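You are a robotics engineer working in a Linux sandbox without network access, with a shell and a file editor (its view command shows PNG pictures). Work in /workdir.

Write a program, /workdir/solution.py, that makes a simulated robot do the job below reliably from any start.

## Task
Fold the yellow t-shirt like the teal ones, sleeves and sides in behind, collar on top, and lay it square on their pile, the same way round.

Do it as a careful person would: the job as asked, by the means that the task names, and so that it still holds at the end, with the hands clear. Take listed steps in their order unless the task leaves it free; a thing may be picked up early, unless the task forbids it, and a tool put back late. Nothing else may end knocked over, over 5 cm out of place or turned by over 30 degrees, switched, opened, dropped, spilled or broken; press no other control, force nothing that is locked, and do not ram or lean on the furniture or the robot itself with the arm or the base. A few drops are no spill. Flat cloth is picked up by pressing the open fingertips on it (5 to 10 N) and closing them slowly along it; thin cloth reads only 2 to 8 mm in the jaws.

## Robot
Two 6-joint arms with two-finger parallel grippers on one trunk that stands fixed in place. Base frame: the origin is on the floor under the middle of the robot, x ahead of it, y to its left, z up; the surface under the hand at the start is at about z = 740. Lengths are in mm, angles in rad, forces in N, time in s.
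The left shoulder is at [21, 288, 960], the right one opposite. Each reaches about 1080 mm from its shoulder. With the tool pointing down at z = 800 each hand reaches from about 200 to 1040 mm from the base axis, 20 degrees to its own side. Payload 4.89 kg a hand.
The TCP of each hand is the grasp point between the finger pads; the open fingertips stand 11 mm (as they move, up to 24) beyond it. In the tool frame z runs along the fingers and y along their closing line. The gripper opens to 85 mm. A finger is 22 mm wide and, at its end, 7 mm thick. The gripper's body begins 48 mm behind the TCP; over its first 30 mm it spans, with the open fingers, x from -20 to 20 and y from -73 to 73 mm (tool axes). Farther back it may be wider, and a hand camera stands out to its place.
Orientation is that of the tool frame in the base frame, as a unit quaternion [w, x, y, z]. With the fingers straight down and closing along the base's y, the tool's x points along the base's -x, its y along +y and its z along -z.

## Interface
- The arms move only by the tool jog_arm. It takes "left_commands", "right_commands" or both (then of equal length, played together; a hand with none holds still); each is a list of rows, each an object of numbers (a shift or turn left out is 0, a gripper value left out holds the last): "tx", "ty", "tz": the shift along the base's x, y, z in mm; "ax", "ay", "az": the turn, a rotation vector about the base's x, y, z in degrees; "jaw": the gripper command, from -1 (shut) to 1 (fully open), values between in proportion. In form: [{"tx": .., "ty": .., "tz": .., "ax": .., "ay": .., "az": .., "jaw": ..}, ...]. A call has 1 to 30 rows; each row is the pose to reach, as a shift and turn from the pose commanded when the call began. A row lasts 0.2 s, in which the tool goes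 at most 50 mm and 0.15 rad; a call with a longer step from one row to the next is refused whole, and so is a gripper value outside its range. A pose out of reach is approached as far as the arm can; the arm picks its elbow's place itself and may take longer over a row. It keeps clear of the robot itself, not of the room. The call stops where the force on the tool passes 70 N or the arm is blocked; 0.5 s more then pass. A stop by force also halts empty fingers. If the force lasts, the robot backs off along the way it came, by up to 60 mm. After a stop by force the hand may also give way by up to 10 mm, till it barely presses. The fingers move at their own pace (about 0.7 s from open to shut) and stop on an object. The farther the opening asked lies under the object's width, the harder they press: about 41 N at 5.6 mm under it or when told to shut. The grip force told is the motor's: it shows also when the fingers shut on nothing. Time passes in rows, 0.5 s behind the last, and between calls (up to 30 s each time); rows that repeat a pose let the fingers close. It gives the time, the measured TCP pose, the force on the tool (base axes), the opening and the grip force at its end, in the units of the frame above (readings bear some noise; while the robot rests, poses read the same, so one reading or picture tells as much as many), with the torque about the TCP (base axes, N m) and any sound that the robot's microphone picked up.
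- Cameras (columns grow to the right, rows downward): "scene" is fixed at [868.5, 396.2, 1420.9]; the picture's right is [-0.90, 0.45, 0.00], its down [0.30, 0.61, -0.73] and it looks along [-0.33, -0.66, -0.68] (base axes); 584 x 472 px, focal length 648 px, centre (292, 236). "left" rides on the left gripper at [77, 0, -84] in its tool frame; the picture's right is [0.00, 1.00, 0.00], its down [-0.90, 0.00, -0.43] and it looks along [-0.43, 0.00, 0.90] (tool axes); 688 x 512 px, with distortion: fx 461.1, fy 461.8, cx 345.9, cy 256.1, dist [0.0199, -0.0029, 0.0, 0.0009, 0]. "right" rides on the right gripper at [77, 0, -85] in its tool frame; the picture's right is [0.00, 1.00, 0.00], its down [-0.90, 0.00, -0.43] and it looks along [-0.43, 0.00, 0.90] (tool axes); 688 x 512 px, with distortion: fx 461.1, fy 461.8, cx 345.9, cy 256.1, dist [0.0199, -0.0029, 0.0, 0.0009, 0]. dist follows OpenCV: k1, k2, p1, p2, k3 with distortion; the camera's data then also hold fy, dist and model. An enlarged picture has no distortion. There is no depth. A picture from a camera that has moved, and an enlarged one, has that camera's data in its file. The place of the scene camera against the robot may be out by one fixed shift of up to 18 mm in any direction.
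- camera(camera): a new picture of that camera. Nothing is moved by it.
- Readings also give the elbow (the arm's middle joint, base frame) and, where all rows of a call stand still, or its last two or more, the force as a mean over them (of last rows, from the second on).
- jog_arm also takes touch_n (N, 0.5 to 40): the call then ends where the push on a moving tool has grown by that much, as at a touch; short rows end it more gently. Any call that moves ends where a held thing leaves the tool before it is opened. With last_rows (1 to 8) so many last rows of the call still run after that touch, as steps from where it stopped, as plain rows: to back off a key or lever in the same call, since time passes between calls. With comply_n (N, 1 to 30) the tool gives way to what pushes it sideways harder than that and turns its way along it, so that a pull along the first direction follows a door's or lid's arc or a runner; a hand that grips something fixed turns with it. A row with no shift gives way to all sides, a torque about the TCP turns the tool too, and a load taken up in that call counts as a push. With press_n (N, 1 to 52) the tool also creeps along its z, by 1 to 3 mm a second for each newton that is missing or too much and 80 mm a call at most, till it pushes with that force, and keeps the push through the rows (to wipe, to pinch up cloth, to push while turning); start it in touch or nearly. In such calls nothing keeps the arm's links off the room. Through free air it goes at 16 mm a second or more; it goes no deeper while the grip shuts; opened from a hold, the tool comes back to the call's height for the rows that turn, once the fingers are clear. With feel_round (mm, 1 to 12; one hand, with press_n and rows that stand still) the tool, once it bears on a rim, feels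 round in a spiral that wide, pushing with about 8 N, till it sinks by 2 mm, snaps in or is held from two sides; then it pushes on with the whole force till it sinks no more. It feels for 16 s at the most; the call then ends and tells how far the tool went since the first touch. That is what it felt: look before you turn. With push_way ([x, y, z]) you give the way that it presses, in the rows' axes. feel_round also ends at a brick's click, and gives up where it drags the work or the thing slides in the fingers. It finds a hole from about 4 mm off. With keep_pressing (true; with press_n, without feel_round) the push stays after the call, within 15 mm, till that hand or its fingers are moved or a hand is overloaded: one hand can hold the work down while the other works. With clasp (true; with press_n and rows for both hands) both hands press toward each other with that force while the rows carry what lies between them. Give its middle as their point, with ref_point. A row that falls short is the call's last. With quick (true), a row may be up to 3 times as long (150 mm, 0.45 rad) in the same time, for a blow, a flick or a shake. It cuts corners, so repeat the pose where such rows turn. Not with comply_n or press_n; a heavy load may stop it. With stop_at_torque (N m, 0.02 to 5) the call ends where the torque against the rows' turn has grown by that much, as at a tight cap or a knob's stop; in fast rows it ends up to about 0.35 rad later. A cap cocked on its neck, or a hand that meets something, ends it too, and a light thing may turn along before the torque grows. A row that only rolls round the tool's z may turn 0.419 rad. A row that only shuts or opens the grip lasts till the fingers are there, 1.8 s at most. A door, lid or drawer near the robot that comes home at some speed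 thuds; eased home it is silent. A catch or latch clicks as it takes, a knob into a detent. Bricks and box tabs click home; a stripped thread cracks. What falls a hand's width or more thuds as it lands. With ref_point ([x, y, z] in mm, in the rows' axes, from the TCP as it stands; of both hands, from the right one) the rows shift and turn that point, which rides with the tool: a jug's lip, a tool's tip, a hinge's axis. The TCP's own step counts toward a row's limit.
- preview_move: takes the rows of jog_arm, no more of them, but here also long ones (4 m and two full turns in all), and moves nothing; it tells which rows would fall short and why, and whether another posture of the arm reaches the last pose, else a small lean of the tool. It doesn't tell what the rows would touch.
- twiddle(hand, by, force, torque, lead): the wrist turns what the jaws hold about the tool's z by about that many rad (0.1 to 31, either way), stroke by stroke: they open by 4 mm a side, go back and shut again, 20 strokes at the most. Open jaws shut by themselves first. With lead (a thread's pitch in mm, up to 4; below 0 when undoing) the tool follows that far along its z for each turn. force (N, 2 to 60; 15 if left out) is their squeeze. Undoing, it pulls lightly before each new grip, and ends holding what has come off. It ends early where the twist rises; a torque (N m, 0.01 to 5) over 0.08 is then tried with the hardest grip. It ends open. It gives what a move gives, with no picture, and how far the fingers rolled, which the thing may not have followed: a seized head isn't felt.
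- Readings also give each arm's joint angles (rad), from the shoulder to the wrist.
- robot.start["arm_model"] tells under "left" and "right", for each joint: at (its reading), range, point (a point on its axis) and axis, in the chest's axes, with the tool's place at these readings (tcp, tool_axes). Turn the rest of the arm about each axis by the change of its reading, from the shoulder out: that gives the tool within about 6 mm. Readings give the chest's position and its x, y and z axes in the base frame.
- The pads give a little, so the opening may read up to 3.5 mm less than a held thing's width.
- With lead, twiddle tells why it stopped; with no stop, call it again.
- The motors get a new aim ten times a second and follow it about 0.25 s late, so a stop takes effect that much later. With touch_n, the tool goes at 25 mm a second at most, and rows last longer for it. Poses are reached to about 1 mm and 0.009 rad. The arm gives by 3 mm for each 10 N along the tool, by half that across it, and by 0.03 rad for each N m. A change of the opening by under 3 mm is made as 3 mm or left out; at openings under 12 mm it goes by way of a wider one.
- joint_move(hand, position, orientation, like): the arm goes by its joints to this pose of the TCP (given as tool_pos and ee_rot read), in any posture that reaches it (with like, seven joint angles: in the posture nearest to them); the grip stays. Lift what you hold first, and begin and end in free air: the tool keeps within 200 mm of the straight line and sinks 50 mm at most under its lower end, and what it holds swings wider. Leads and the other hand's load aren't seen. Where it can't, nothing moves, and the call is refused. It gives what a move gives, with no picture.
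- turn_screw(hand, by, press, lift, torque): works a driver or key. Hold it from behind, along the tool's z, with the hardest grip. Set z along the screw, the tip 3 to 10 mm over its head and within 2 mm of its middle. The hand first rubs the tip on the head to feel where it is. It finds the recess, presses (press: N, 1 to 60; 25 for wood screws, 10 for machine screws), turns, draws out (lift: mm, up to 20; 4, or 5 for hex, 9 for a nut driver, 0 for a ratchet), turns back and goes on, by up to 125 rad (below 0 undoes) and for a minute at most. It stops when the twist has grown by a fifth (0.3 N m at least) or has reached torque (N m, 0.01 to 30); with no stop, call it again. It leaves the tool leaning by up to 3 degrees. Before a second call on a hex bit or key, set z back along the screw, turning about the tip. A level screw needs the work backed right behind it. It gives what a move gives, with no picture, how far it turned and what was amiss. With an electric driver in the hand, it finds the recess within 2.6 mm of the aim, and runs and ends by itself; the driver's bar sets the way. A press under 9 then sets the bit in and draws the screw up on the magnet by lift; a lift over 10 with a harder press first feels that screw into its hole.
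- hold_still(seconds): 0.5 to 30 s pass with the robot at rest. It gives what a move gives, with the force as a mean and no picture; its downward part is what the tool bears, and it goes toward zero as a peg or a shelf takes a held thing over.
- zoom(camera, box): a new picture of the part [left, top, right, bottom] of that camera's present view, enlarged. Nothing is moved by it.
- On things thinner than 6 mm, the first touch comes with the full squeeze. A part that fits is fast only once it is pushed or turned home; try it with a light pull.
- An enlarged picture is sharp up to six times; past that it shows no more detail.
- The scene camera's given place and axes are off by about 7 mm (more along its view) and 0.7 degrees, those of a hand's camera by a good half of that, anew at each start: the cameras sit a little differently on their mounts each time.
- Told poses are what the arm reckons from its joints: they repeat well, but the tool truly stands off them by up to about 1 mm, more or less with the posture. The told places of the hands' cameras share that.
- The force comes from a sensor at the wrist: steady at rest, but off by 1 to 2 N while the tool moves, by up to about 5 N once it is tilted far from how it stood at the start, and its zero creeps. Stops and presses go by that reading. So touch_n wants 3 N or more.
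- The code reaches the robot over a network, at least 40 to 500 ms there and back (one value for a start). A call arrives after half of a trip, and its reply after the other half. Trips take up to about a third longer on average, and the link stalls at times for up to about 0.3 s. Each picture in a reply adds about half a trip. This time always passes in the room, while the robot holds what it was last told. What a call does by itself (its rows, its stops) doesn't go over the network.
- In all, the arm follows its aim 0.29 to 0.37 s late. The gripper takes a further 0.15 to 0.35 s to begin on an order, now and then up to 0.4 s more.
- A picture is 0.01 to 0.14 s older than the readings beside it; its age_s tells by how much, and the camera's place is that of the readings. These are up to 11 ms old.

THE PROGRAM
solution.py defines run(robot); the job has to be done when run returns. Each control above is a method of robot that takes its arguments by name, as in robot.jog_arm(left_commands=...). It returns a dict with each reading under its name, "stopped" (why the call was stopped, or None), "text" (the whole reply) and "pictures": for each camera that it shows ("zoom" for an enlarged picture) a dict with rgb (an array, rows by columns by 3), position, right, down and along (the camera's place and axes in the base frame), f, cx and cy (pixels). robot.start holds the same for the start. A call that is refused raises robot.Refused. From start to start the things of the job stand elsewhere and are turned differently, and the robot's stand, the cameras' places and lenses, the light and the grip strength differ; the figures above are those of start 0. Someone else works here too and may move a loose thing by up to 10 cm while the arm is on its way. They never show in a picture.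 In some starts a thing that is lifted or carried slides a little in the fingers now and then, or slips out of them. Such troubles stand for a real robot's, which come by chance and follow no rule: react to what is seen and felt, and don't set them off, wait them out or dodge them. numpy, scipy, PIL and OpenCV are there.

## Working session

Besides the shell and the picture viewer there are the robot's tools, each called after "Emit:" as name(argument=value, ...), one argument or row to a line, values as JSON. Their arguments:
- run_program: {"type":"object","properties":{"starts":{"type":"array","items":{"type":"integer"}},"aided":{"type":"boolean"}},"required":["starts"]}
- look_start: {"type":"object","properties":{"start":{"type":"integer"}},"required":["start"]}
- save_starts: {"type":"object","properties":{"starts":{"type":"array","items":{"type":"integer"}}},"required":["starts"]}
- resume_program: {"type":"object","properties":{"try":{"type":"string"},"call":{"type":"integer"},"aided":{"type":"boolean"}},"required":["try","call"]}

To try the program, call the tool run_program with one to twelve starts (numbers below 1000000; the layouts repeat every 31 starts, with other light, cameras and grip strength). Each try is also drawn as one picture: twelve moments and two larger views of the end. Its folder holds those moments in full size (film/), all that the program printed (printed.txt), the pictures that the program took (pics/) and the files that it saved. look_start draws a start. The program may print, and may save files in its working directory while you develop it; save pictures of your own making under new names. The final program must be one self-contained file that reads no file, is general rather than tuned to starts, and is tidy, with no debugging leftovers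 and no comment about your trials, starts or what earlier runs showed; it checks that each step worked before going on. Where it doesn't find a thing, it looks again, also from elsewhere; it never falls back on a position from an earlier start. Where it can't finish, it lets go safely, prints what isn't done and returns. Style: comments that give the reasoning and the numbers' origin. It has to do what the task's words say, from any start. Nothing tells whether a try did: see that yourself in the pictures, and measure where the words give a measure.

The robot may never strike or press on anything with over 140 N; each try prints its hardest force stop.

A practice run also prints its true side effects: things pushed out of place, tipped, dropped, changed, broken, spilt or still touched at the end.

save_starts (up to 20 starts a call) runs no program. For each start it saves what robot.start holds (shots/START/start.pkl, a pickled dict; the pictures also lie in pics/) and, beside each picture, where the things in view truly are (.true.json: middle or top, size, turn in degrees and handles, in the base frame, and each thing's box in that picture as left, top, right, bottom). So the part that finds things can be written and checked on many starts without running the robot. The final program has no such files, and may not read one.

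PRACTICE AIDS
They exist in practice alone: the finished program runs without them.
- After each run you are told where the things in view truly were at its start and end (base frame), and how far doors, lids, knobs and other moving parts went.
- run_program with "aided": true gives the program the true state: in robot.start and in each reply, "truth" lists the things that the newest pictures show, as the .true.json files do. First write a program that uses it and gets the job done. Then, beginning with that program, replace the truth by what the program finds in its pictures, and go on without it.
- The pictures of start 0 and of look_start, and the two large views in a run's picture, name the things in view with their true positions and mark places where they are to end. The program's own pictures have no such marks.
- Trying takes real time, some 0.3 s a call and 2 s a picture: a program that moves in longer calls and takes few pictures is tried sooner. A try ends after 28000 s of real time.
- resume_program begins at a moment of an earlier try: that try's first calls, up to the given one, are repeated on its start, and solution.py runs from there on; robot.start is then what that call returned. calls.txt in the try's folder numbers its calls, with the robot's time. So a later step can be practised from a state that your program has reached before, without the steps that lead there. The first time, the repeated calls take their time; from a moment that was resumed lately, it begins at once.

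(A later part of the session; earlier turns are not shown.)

View /tmp/a.png

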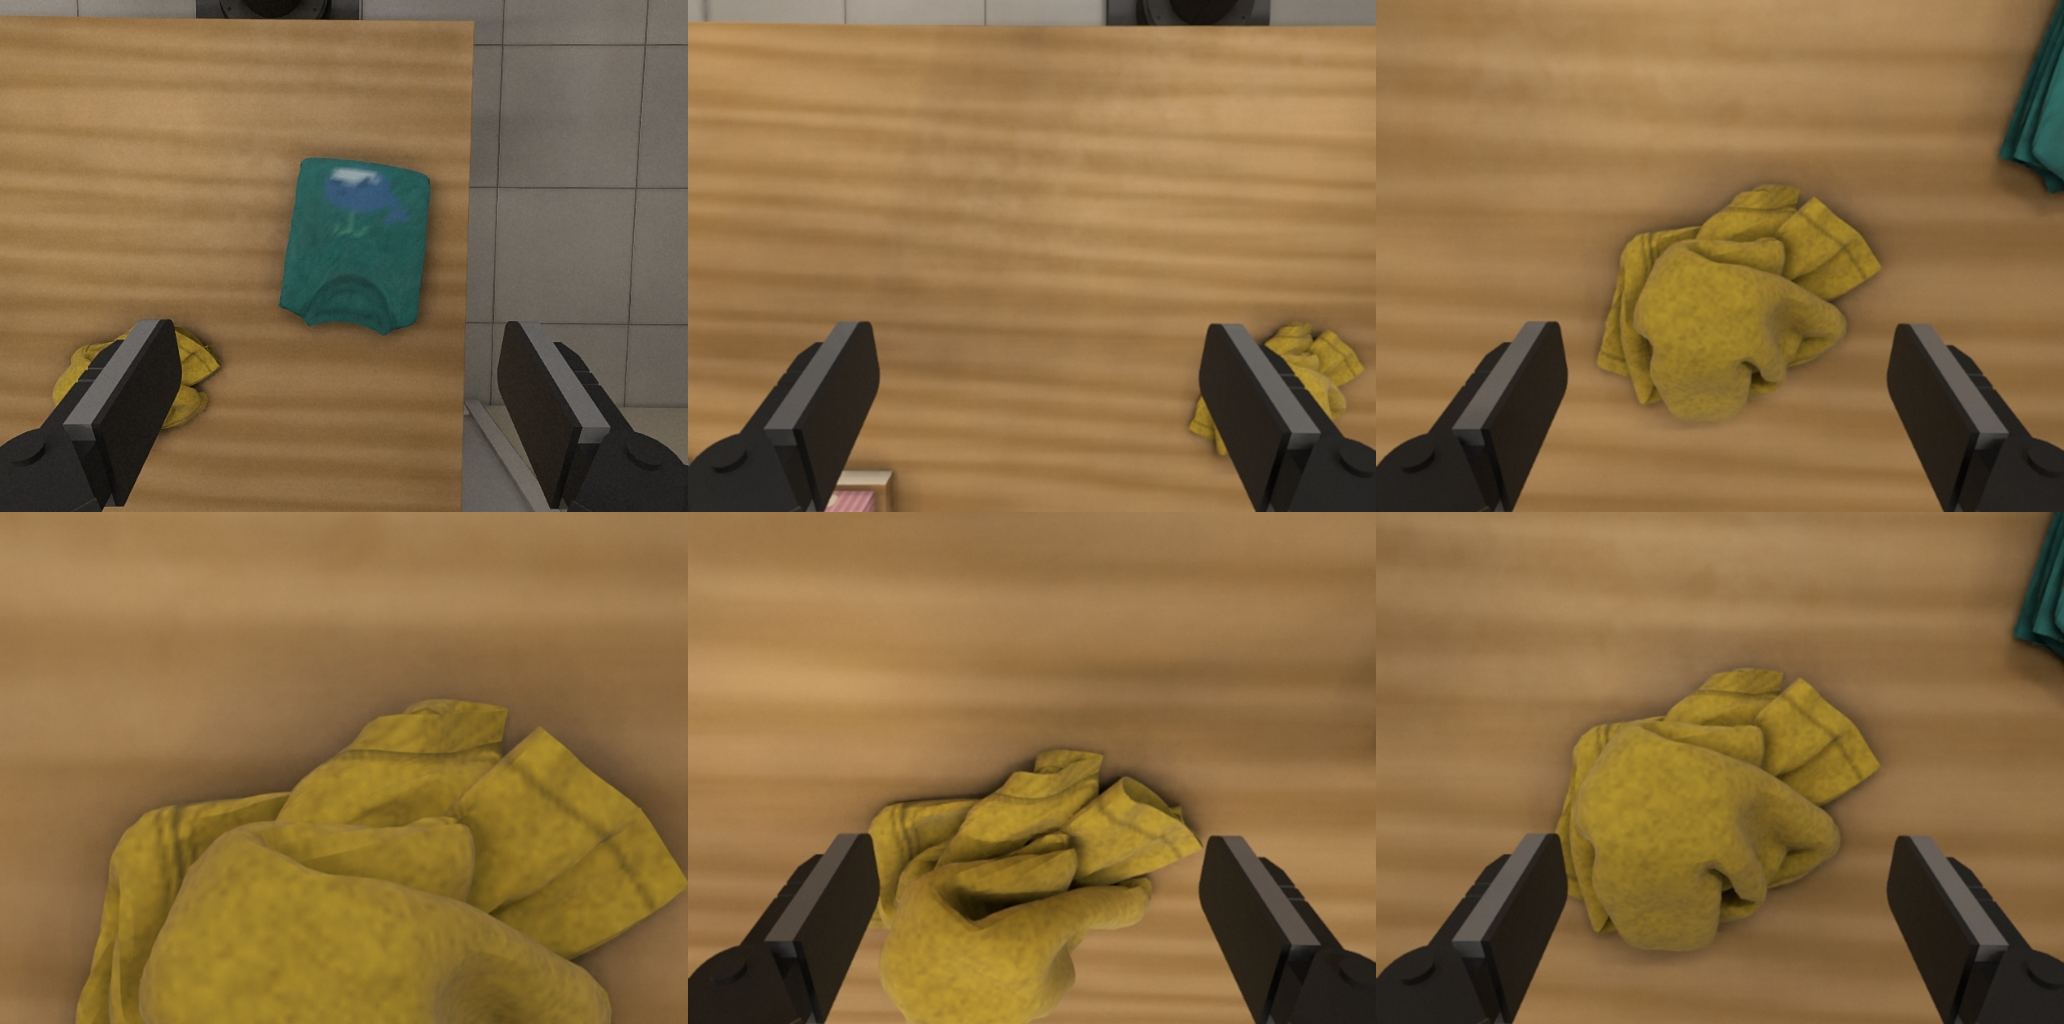

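View /workdir/runs/004_start0/film.png

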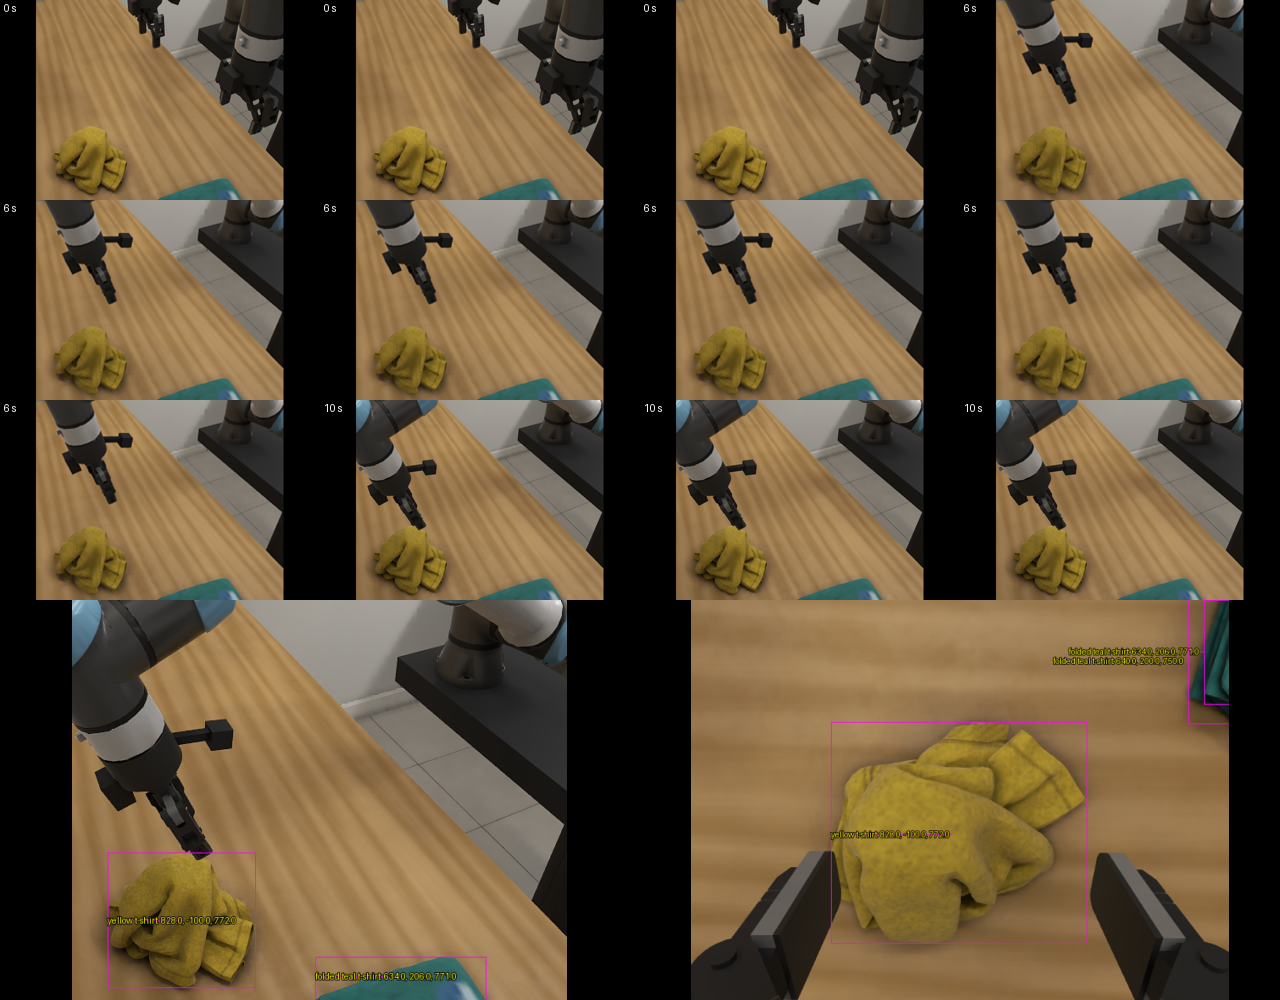

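```bash
cd /workdir; cat > dev/lib.py <<'E'
import numpy as np, time, pickle, os, json, cv2
from scipy.spatial.transform import Rotation as Rot
H=('left','right')
def quat2R(q): return Rot.from_quat([q[1],q[2],q[3],q[0]])
DOWN=Rot.from_quat([0,1,0,0])
def ori(yaw,pitch=0,roll=0):
    "pitch>0: fingers point back toward the camera side"
    return Rot.from_euler('z',yaw,degrees=True)*Rot.from_euler('y',pitch,degrees=True)*Rot.from_euler('x',roll,degrees=True)*DOWN
def jaw(w): return float(np.clip(w/42.5-1,-1,1))
def row(d,rv,j=None):
    r=dict(zip(['tx','ty','tz','ax','ay','az'],map(float,np.r_[d,np.degrees(rv)])))
    if j is not None: r['jaw']=jaw(j)
    return r
class B:
    def __init__(s,robot):
        s.r=robot; s.last=robot.start; s.t0=time.time()
        if 'left_tool_pos' not in s.last: s.last=robot.hold_still(seconds=0.5)
    def pose(s,h): return np.array(s.last[h+'_tool_pos']),quat2R(s.last[h+'_ee_rot'])
    def jog(s,tag='',**kw):
        t=time.time(); s.last=L=s.r.jog_arm(**kw)
        print(f"{tag} t={L['clock']} real {time.time()-t:.0f}",*[f"{h[0]} {np.round(L[h+'_tool_pos']).astype(int)} F{L[h+'_ft_force']} w{L[h+'_width']}" for h in H if h+'_commands' in kw],L['stopped'] or '',*[f'{k}:{v}' for k,v in L.items() if 'reach' in k or 'sound' in k],flush=True)
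        return L
    def path(s,g,step=45,tag='',n=None,**kw):
        "g: hand -> list of (pos, rot or None, width or None); equal length"
        P={h:[(*s.pose(h),None)] for h in g}
        for h in g:
            for w in g[h]:
                w=tuple(w)+(None,)*(3-len(w))
                P[h].append((P[h][-1][0] if w[0] is None else np.array(w[0],float),P[h][-1][1] if w[1] is None else w[1],w[2]))
        rows={h:[] for h in g}; K=len(next(iter(P.values())))
        for k in range(1,K):
            m=n or 1
            st=step[k-1] if isinstance(step,(list,tuple)) else step
            for h in g:
                a,b=P[h][k-1],P[h][k]
                m=max(m,int(np.ceil(np.linalg.norm(b[0]-a[0])/st)),int(np.ceil((b[1]*a[1].inv()).magnitude()/(0.42 if kw.get('quick') else 0.14))))
            for h in g:
                a,b=P[h][k-1],P[h][k]; rv=(b[1]*a[1].inv()).as_rotvec()
                for i in range(1,m+1):
                    rows[h].append((a[0]+(b[0]-a[0])*i/m,Rot.from_rotvec(rv*i/m)*a[1],b[2]))
        N=len(next(iter(rows.values())))
        for i in range(0,N,30):
            c={}
            for h in g:
                p0,R0=s.pose(h) if i==0 else rows[h][i-1][:2]
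                c[h+'_commands']=[row(p-p0,(R*R0.inv()).as_rotvec(),w) for p,R,w in rows[h][i:i+30]]
            L=s.jog(tag,**c,**kw)
            if L['stopped']: break
        return L
    def move(s,step=45,tag='',left=None,right=None,**kw):
        return s.path({h:[v] for h,v in zip(H,(left,right)) if v is not None},step,tag,**kw)
    def cam(s,c):
        r=s.r.camera(camera=c); s.truth=r.get('truth'); return r['pictures'][c]
    def tr(s):
        for t in (s.last.get('truth') or []):
            if 'yellow' in t['name']: print('   truth',t['own_corners'],'neck',t['neck'],'open',t['lies_open'])
    def pinch(s,hands,w0,f=7,n=10):
        c={h+'_commands':[row(np.zeros(3),np.zeros(3),w) for w in [w0]*3+list(np.linspace(w0,0,n+1)[1:])+[0,0]] for h in hands}
        return s.jog('pinch',press_n=f,**c)
def project(p,X):
    d=np.asarray(X,float)-np.array(p['position']); z=d@np.array(p['along']); z=np.where(z>1,z,np.nan)
    x=d@np.array(p['right'])/z; y=d@np.array(p['down'])/z
    if 'dist' in p:
        k1,k2,p1,p2,k3=p['dist']; r=x*x+y*y; r=np.where(r<2,r,np.nan); g=1+r*(k1+r*(k2+r*k3))
        x,y=x*g+2*p1*x*y+p2*(r+2*x*x),y*g+p1*(r+2*y*y)+2*p2*x*y
    return np.stack([p['cx']+p['f']*x,p['cy']+p.get('fy',p['f'])*y],-1)
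def loadpic(f):
    p=json.load(open(f[:-4]+'.json')); p['rgb']=cv2.imread(f)[:,:,::-1].copy(); return p
def ortho(p,z=742,box=(150,1200,-1000,800),res=2):
    "rows: x from far to near; columns: y from left to right"
    xs=np.arange(box[1],box[0],-res); ys=np.arange(box[3],box[2],-res)
    X=np.stack([*np.meshgrid(xs,ys,indexing='ij'),np.full((len(xs),len(ys)),z)],-1)
    uv=np.nan_to_num(project(p,X),nan=-9).astype(np.float32)
    return cv2.remap(p['rgb'],uv[...,0],uv[...,1],cv2.INTER_LINEAR)
def grid(im,box,res,st=100):
    im=im.copy()
    for x in range(int(np.ceil(box[0]/st))*st,int(box[1]),st):
        r=int((box[1]-x)/res); cv2.line(im,(0,r),(12,r),(255,255,255),1); cv2.putText(im,str(x),(14,r+4),0,0.4,(255,255,255),1)
        for y in range(int(np.ceil(box[2]/st))*st,int(box[3]),st):
            c=int((box[3]-y)/res); cv2.circle(im,(c,r),1,(255,255,255),-1)
    for y in range(int(np.ceil(box[2]/st))*st,int(box[3]),st):
        c=int((box[3]-y)/res); cv2.putText(im,str(y),(c-14,12),0,0.4,(255,255,255),1)
    return im
E
cat > dev/sheet.py <<'E'
import sys,glob,cv2,numpy as np,os
# sheet.py RUN [cols] [width] [from] [to] [camera]
r=sorted(glob.glob(f'/workdir/runs/{sys.argv[1]}*'))[-1]; cols=int(sys.argv[2]) if len(sys.argv)>2 else 4; w=int(sys.argv[3]) if len(sys.argv)>3 else 400
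a=int(sys.argv[4]) if len(sys.argv)>4 else 1; b=int(sys.argv[5]) if len(sys.argv)>5 else 9999; c=sys.argv[6] if len(sys.argv)>6 else ''
f=[x for x in sorted(glob.glob(r+'/pics/*.png')) if a<=int(os.path.basename(x).split('_')[0])<=b and c in os.path.basename(x)]
ims=[]
for x in f:
    im=cv2.resize(cv2.imread(x),(w,w*3//4),interpolation=cv2.INTER_AREA); cv2.putText(im,os.path.basename(x)[:-4],(3,14),0,0.5,(0,0,255),1); ims.append(im)
while len(ims)%cols: ims.append(ims[0]*0)
cv2.imwrite('/tmp/a.png',np.vstack([np.hstack(ims[i:i+cols]) for i in range(0,len(ims),cols)])); print(r,len(f))
E
cat > solution.py <<'E'
import sys; sys.path.insert(0,'/workdir/dev')
from lib import *
def run(robot):
    b=B(robot)
    b.move(left=([785,-12,850],ori(-30,-15),45),right=([850,-195,880],ori(20,0),45))
    b.cam('left'); b.cam('right')
    b.move(left=([785,-12,780],),right=([850,-195,780],))
    b.move(left=([785,-12,750],),touch_n=4)
    b.move(right=([850,-195,750],),touch_n=4)
    b.cam('scene'); b.cam('left'); b.cam('right')
    b.pinch(H,45)
    b.cam('left'); b.cam('right')
    b.move(left=([730,-20,900],ori(-15,-10)),right=([750,-230,900],ori(10,0)),step=30)
    b.cam('scene'); b.tr()
    b.move(left=([600,50,1200],ori(0,-20)),right=([600,-350,1200],ori(0,-20)),step=30)
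    b.cam('scene'); b.cam('left'); b.cam('right'); b.tr()
    b.move(left=([600,75,1200],),right=([600,-375,1200],),step=30)
    b.cam('scene'); b.tr()
E
python3 -c "
import sys; sys.path.insert(0,'dev')
from lib import *
box=(150,1250,-1200,700)
a=ortho(loadpic('runs/004_start0/pics/002_left.png'),box=box); b=ortho(loadpic('runs/004_start0/pics/003_right.png'),box=box)
a[:,420:]=b[:,420:]
box2=(680,980,-260,80)
c=grid(ortho(loadpic('runs/004_start0/pics/011_right.png'),745,box2,300/550),box2,300/550,50)
cv2.imwrite('/tmp/a.png',np.hstack([grid(a,box,2),c[:550]])[:,:,::-1])"
```

```text
(no output)
```

View /tmp/a.png

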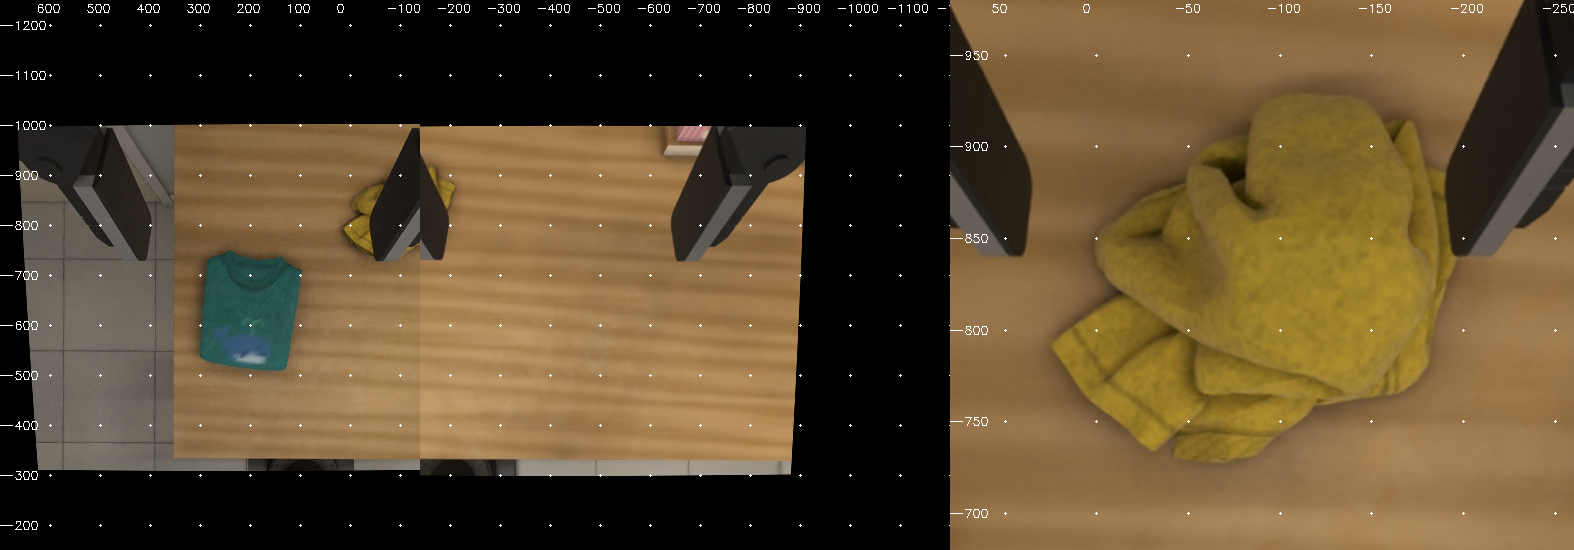

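```bash
cd /workdir; cat solution.py; ls dev
```

```text
import sys; sys.path.insert(0,'/workdir/dev')
from lib import *
def run(robot):
    b=B(robot)
    b.move(left=([785,-12,850],ori(-30,-15),45),right=([850,-195,880],ori(20,0),45))
    b.cam('left'); b.cam('right')
    b.move(left=([785,-12,780],),right=([850,-195,780],))
    b.move(left=([785,-12,750],),touch_n=4)
    b.move(right=([850,-195,750],),touch_n=4)
    b.cam('scene'); b.cam('left'); b.cam('right')
    b.pinch(H,45)
    b.cam('left'); b.cam('right')
    b.move(left=([730,-20,900],ori(-15,-10)),right=([750,-230,900],ori(10,0)),step=30)
    b.cam('scene'); b.tr()
    b.move(left=([600,50,1200],ori(0,-20)),right=([600,-350,1200],ori(0,-20)),step=30)
    b.cam('scene'); b.cam('left'); b.cam('right'); b.tr()
    b.move(left=([600,75,1200],),right=([600,-375,1200],),step=30)
    b.cam('scene'); b.tr()
lib.py
sheet.py
```

Emit:
run_program(
  starts=[0],
  aided=true,
)

```text
start 0: the program ran to its end; ended at 23 s after 20 calls; force stops 0; side effects: gift tee is still touched; picture: runs/005_start0/film.png
truly, at the start (base frame, mm): yellow t-shirt middle [828.0, -100.0, 772.0], its own corners (two of the hem, then the upper outer ends) [[907.0, -106.0, 741.0], [834.0, -104.0, 741.0], [792.0, 5.0, 741.0], [871.0, -184.0, 741.0]], the middle of its top edge [748.0, -66.0, 745.0], 21% lying open; folded teal t-shirt middle [634.0, 206.0, 771.0], turned -97.0 degrees; folded teal t-shirt middle [640.0, 200.0, 750.0], turned -99.0 degrees
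truly, at the end (base frame, mm): yellow t-shirt middle [632.0, -152.0, 1120.0], its own corners (two of the hem, then the upper outer ends) [[649.0, -277.0, 940.0], [668.0, -14.0, 952.0], [601.0, 71.0, 1173.0], [634.0, -372.0, 1179.0]], the middle of its top edge [621.0, -147.0, 1117.0], 17% lying open
 t=2.4 real 2 l [785 -12 850] F[-0.3, 0.5, 0.4] w45.2 r [ 850 -195  880] F[-0.2, -0.5, 0.0] w45.2 
 t=4.3 real 7 l [786 -12 780] F[0.1, 0.9, 0.5] w45.2 r [ 850 -195  780] F[0.2, 0.1, 0.0] w45.2 
 t=6.0 real 17 l [786 -12 766] F[0.5, 0.4, 2.0] w45.6 stopped in row 1 (left hand): the force on the tool changed by as much as was asked; the commanded pose now lies on the row's line, as far along as the tool got
 t=7.7 real 14 r [ 850 -195  767] F[0.2, -0.6, 2.2] w45.2 stopped in row 1 (right hand): the force on the tool changed by as much as was asked; the commanded pose now lies on the row's line, as far along as the tool got
pinch t=14.6 real 66 l [786 -13 768] F[-0.9, 0.9, 7.2] w4.3 r [ 850 -193  768] F[-0.6, 1.6, 7.1] w3.1 
 t=17.1 real 33 l [729 -20 895] F[-0.1, 0.7, -0.4] w4.3 r [ 750 -231  896] F[0.0, 0.0, -0.3] w3.1 
   truth [[904.0, -108.0, 742.0], [808.0, -74.0, 742.0], [726.0, -18.0, 868.0], [775.0, -231.0, 866.0]] neck [692.0, -105.0, 742.0] open 0.27
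 t=20.7 real 33 l [ 599   48 1202] F[0.0, -6.9, -0.8] w4.3 r [ 599 -348 1201] F[0.6, 8.5, 0.2] w2.7 
   truth [[654.0, -278.0, 926.0], [645.0, -4.0, 948.0], [601.0, 49.0, 1175.0], [633.0, -351.0, 1180.0]] neck [636.0, -154.0, 1101.0] open 0.17
 t=22.4 real 9 l [ 600   71 1200] F[-0.5, -18.6, -0.6] w4.7 r [ 600 -371 1199] F[-0.1, 19.7, 0.3] w2.7 
   truth [[644.0, -276.0, 940.0], [671.0, -15.0, 953.0], [601.0, 71.0, 1173.0], [634.0, -372.0, 1179.0]] neck [623.0, -148.0, 1116.0] open 0.17
```

```bash
cd /workdir; python3 dev/sheet.py 005 4 480
```

```text
/workdir/runs/005_start0 12
```

View /tmp/a.png

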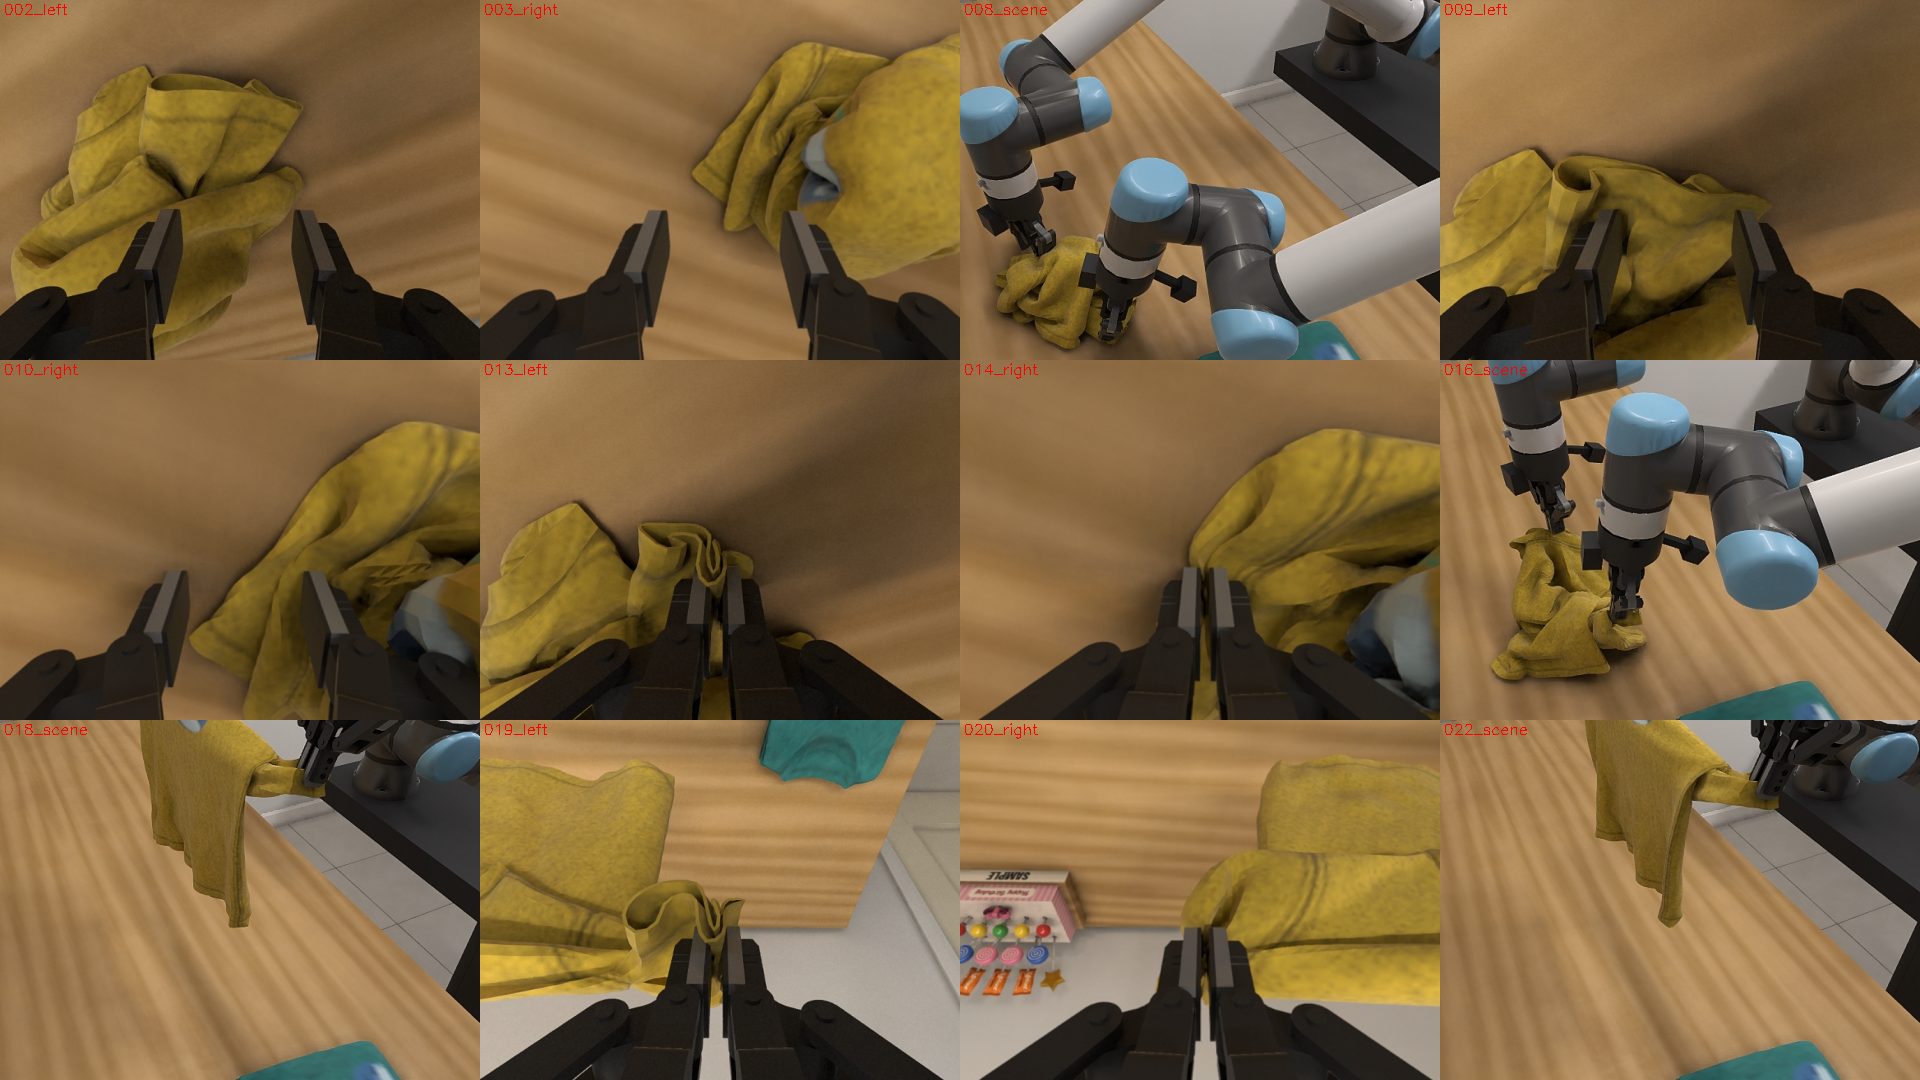

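```bash
cd /workdir; cat >> dev/lib.py <<'E'
def startno(): return int(os.getcwd().split('start')[-1].split('_')[0])
def yellow(L):
    for t in (L.get('truth') or []):
        if 'yellow' in t['name']: return t
def close(b,hands,w0,f=7,n=3):
    c={h+'_commands':[row(np.zeros(3),np.zeros(3),w) for w in [w0]*3+list(np.linspace(w0,0,n+1)[1:])] for h in hands}
    return b.jog('pinch',press_n=f,**c)
E
cat > solution.py <<'E'
import sys; sys.path.insert(0,'/workdir/dev')
from lib import *
def look(b,x=600,y=-330):
    b.move(left=([450,150,1050],ori(0,0),85),right=([x,y,1270],ori(0,15),85),step=50)
    b.cam('right'); b.last['truth']=b.truth; b.tr()
def run(robot):
    b=B(robot); v=startno()//31; print('variant',v,time.time())
    b.path(dict(left=[([790,8,850],ori(-45,-15),30),([790,8,771],)],right=[([872,-198,880],ori(10,0),30),([872,-198,771],)]),step=[50,30])
    close(b,H,30)
    b.cam('left'); b.cam('right')
    x=450 if v in(1,3) else 780
    b.path(dict(left=[([760,0,900],),([x,-50,1150],ori(-10,-15))],right=[([820,-240,900],),([x,-500,1150],ori(0,-15))]),step=40)
    b.cam('left'); b.cam('scene'); b.tr()
    if v==3:
        b.path(dict(left=[([x,-50,1080],),([x,-50,1180],),([x,-50,1080],),([x,-50,1180],),([x,-50,1150],)],right=[([x,-500,1080],),([x,-500,1180],),([x,-500,1080],),([x,-500,1180],),([x,-500,1150],)]),step=140,quick=True)
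        b.cam('left'); b.tr()
    if v in (1,3):
        b.path(dict(left=[([x+30,-50,1050],),([800,-50,790],ori(-30,-15)),([830,-50,775],)],right=[([x+30,-500,1050],),([800,-500,790],ori(0,0)),([830,-500,775],)]),step=40)
    else:
        b.path(dict(left=[([x-30,-50,1050],),([480,-50,790],ori(-10,0)),([450,-50,775],)],right=[([x-30,-500,1050],),([480,-500,790],ori(0,0)),([450,-500,775],)]),step=40)
    b.path({h:[(None,None,35),(b.pose(h)[0]+[0,0,100],)] for h in H})
    look(b)
    print('end',time.time())
E
```

```text
(no output)
```

Emit:
run_program(
  starts=[31,62,93],
  aided=true,
)

```text
start 31: the program ran to its end; ended at 25 s after 11 calls; force stops 0; side effects: none; picture: runs/006_start31/film.png
truly, at the start (base frame, mm): yellow t-shirt middle [828.0, -100.0, 772.0], its own corners (two of the hem, then the upper outer ends) [[907.0, -106.0, 741.0], [834.0, -104.0, 741.0], [792.0, 5.0, 741.0], [871.0, -184.0, 741.0]], the middle of its top edge [748.0, -66.0, 745.0], 21% lying open; folded teal t-shirt middle [634.0, 206.0, 771.0], turned -97.0 degrees; folded teal t-shirt middle [640.0, 200.0, 750.0], turned -99.0 degrees
truly, at the end (base frame, mm): yellow t-shirt middle [744.0, -266.0, 748.0], its own corners (two of the hem, then the upper outer ends) [[538.0, -404.0, 747.0], [573.0, -91.0, 746.0], [830.0, -57.0, 750.0], [823.0, -489.0, 744.0]], the middle of its top edge [746.0, -264.0, 746.0], 68% lying open; folded teal t-shirt middle [634.0, 206.0, 771.0], turned -97.0 degrees; folded teal t-shirt middle [640.0, 200.0, 750.0], turned -99.0 degrees
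variant 1 1798403728.4642878
 t=3.1 real 13 l [790   8 771] F[0.1, -1.9, 1.0] w30.5 r [ 872 -198  771] F[-0.1, 0.0, 0.5] w30.5 
pinch t=10.9 real 172 l [791   6 768] F[-1.5, -3.0, 7.8] w3.2 r [ 872 -197  766] F[-1.3, 0.5, 7.8] w2.7 
 t=15.8 real 101 l [ 450  -50 1147] F[-0.5, -1.4, 0.5] w3.2 r [ 450 -500 1147] F[0.9, -0.2, -0.4] w2.7 
   truth [[441.0, -393.0, 824.0], [477.0, -104.0, 849.0], [458.0, -52.0, 1117.0], [461.0, -499.0, 1106.0]] neck [459.0, -263.0, 1037.0] open 0.18
 t=20.1 real 37 l [830 -49 775] F[0.2, -1.8, 0.3] w2.7 r [ 830 -500  775] F[-0.3, 0.2, 0.5] w2.7 
 t=22.3 real 30 l [831 -50 875] F[0.2, -1.5, 0.0] w34.8 r [ 830 -500  875] F[-0.4, -0.6, 0.0] w34.8 
 t=25.1 real 9 l [ 450  150 1049] F[0.3, -0.9, -0.3] w84.8 r [ 601 -330 1269] F[-0.6, 0.1, 0.0] w84.8 
   truth [[538.0, -404.0, 747.0], [573.0, -91.0, 746.0], [830.0, -57.0, 750.0], [823.0, -489.0, 744.0]] neck [746.0, -264.0, 746.0] open 0.68
end 1798404110.0559995

start 62: the program ran to its end; ended at 21 s after 11 calls; force stops 0; side effects: none; picture: runs/006_start62/film.png
truly, at the start (base frame, mm): yellow t-shirt middle [828.0, -100.0, 772.0], its own corners (two of the hem, then the upper outer ends) [[907.0, -106.0, 741.0], [834.0, -104.0, 741.0], [792.0, 5.0, 741.0], [871.0, -184.0, 741.0]], the middle of its top edge [748.0, -66.0, 745.0], 21% lying open; folded teal t-shirt middle [634.0, 206.0, 771.0], turned -97.0 degrees; folded teal t-shirt middle [640.0, 200.0, 750.0], turned -99.0 degrees
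truly, at the end (base frame, mm): yellow t-shirt middle [548.0, -269.0, 747.0], its own corners (two of the hem, then the upper outer ends) [[749.0, -411.0, 742.0], [739.0, -110.0, 753.0], [450.0, -45.0, 751.0], [459.0, -500.0, 741.0]], the middle of its top edge [535.0, -275.0, 742.0], 73% lying open; folded teal t-shirt middle [634.0, 206.0, 771.0], turned -97.0 degrees; folded teal t-shirt middle [640.0, 200.0, 750.0], turned -99.0 degrees
variant 2 1798403725.0733495
 t=3.2 real 13 l [790   8 771] F[-0.5, -1.1, 1.5] w30.0 r [ 872 -198  771] F[0.3, 0.1, 0.0] w29.5 
pinch t=6.4 real 64 l [791   7 770] F[-1.6, -1.7, 6.6] w3.2 r [ 872 -198  768] F[-1.0, 1.6, 6.7] w2.8 
 t=10.7 real 93 l [ 780  -50 1146] F[-0.2, -0.7, -0.6] w3.2 r [ 779 -501 1145] F[-0.1, 1.7, -0.7] w2.5 
   truth [[798.0, -397.0, 818.0], [802.0, -104.0, 841.0], [785.0, -51.0, 1125.0], [788.0, -502.0, 1106.0]] neck [789.0, -267.0, 1032.0] open 0.18
 t=15.2 real 86 l [450 -50 776] F[0.2, -0.3, 0.1] w3.2 r [ 450 -500  775] F[0.0, 0.6, -0.6] w2.0 
 t=17.6 real 17 l [450 -50 876] F[0.4, -0.2, -0.5] w35.2 r [ 450 -500  875] F[0.1, 0.2, -0.7] w35.2 
 t=20.4 real 6 l [ 451  150 1050] F[0.1, 0.0, -0.4] w85.2 r [ 600 -330 1270] F[-0.3, 0.5, -0.7] w85.2 
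   truth [[749.0, -411.0, 742.0], [739.0, -110.0, 753.0], [450.0, -45.0, 751.0], [459.0, -500.0, 741.0]] neck [535.0, -275.0, 742.0] open 0.73
end 1798404028.3844473

start 93: the program ran to its end; ended at 28 s after 13 calls; force stops 0; side effects: none; picture: runs/006_start93/film.png
truly, at the start (base frame, mm): yellow t-shirt middle [828.0, -100.0, 772.0], its own corners (two of the hem, then the upper outer ends) [[907.0, -106.0, 741.0], [834.0, -104.0, 741.0], [792.0, 5.0, 741.0], [871.0, -184.0, 741.0]], the middle of its top edge [748.0, -66.0, 745.0], 21% lying open; folded teal t-shirt middle [634.0, 206.0, 771.0], turned -97.0 degrees; folded teal t-shirt middle [640.0, 200.0, 750.0], turned -99.0 degrees
truly, at the end (base frame, mm): yellow t-shirt middle [742.0, -266.0, 748.0], its own corners (two of the hem, then the upper outer ends) [[537.0, -410.0, 745.0], [564.0, -94.0, 742.0], [828.0, -60.0, 744.0], [820.0, -490.0, 741.0]], the middle of its top edge [750.0, -264.0, 746.0], 68% lying open; folded teal t-shirt middle [634.0, 206.0, 771.0], turned -97.0 degrees; folded teal t-shirt middle [640.0, 200.0, 750.0], turned -99.0 degrees
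variant 3 1798403728.0576615
 t=3.4 real 17 l [790   8 771] F[-0.2, -0.2, 1.1] w30.4 r [ 872 -198  771] F[-0.1, -0.1, 0.5] w30.4 
pinch t=10.7 real 155 l [791   7 769] F[-1.1, -1.1, 7.6] w3.3 r [ 873 -197  766] F[-0.4, 1.6, 6.9] w2.9 
 t=15.8 real 92 l [ 450  -50 1146] F[-0.1, -1.0, 0.4] w3.3 r [ 450 -501 1145] F[0.1, 1.0, 0.0] w2.9 
   truth [[462.0, -395.0, 821.0], [465.0, -105.0, 849.0], [459.0, -52.0, 1117.0], [461.0, -500.0, 1104.0]] neck [456.0, -265.0, 1034.0] open 0.18
 t=18.6 real 28 l [ 450  -50 1150] F[0.0, -0.7, 0.3] w3.3 r [ 449 -500 1150] F[0.0, 0.6, 0.2] w2.9 
   truth [[464.0, -407.0, 819.0], [481.0, -107.0, 837.0], [460.0, -52.0, 1120.0], [459.0, -500.0, 1108.0]] neck [462.0, -267.0, 1034.0] open 0.17
 t=23.2 real 44 l [829 -50 775] F[-0.1, -0.2, 0.7] w3.3 r [ 830 -501  775] F[-0.1, 0.6, -0.2] w2.9 
 t=25.1 real 23 l [829 -50 875] F[-0.1, 0.2, 0.3] w35.2 r [ 830 -501  875] F[0.2, -0.1, -0.4] w34.8 
 t=27.8 real 7 l [ 450  150 1050] F[-0.1, 0.1, 0.3] w84.7 r [ 600 -330 1270] F[0.1, -0.2, -0.7] w85.1 
   truth [[537.0, -410.0, 745.0], [564.0, -94.0, 742.0], [828.0, -60.0, 744.0], [820.0, -490.0, 741.0]] neck [750.0, -264.0, 746.0] open 0.68
end 1798404112.0933962
```

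```bash
ls /workdir/runs
```

```text
002_start1
004_start0
005_start0
006_start31
006_start62
006_start93
```

```bash
cd /workdir; cat > dev/ov.py <<'E'
import sys,glob; sys.path.insert(0,'/workdir/dev')
from lib import *
# ov.py RUNPREFIX box res which(-1) cam cols
box=eval(sys.argv[2]); res=float(sys.argv[3]); ks=eval(sys.argv[4]); cam=sys.argv[5]; cols=int(sys.argv[6])
ims=[]
for r in sorted(glob.glob(f'/workdir/runs/{sys.argv[1]}*'),key=lambda s:(s.split('_start')[0],int(s.split('start')[-1].split('_')[0]))):
    fs=sorted(glob.glob(r+f'/pics/*{cam}.png'))
    for k in ks:
        try: f=fs[k]
        except IndexError: continue
        im=grid(ortho(loadpic(f),745,box,res),box,res); cv2.putText(im,r.split('start')[-1]+' '+os.path.basename(f)[:-4],(40,im.shape[0]-6),0,0.6,(255,0,0),2); ims.append(im)
while len(ims)%cols: ims.append(ims[0]*0)
cv2.imwrite('/tmp/a.png',np.vstack([np.hstack(ims[i:i+cols]) for i in range(0,len(ims),cols)])[:,:,::-1])
E
python3 dev/ov.py 006 "(380,950,-580,20)" 1 "[-1]" right 3
```

```text
(no output)
```

View /tmp/a.png

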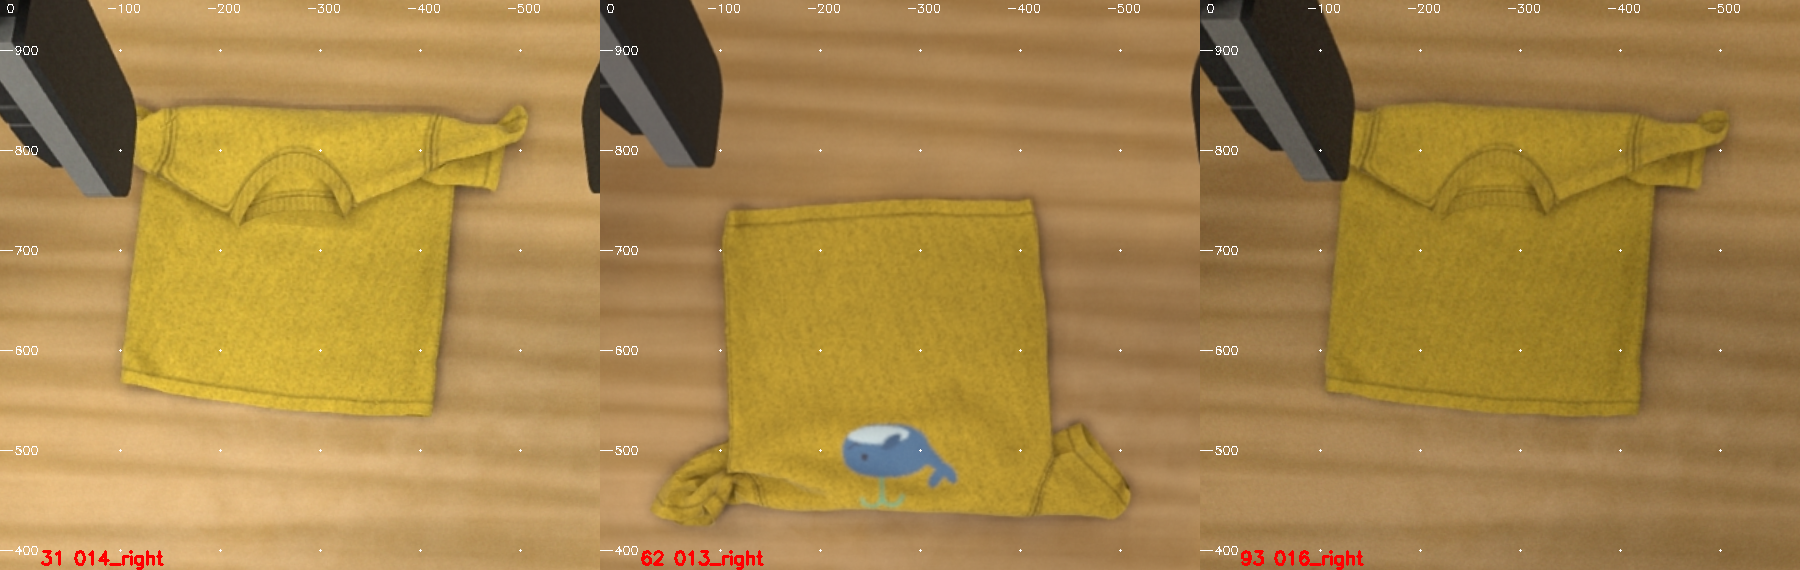

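```bash
cd /workdir; cat > /tmp/m3.py <<'E'
import sys; sys.path.insert(0,'/workdir/dev')
from lib import *
ims=[]
box=(100,1250,-900,800)
for s in [19,12,5,28,26,2,16,21,23]:
    d=pickle.load(open(f'shots/{s}/start.pkl','rb'))
    out=None
    for c in ['scene','right','left']:
        p=dict(d['pictures'][c]); p['rgb']=p['rgb'].copy()
        if c!='scene':
            p['rgb'][315:,:200]=0; p['rgb'][315:,490:]=0
        o=ortho(p,742,box,3)
        if out is None: out=o
        else:
            m=o.min(2)>25; out[m]=o[m]
    im=grid(out,box,3,200); cv2.putText(im,str(s),(60,360),0,0.8,(255,0,0),2)
    for y in (420,-420): cv2.circle(im,(int((box[3]-y)/3),int((box[1]-60)/3)),int(925/3),(0,0,255),1)
    ims.append(im)
cv2.imwrite('/tmp/a.png',np.vstack([np.hstack(ims[i:i+3]) for i in (0,3,6)])[:,:,::-1])
E
python3 /tmp/m3.py
```

```text
(no output)
```

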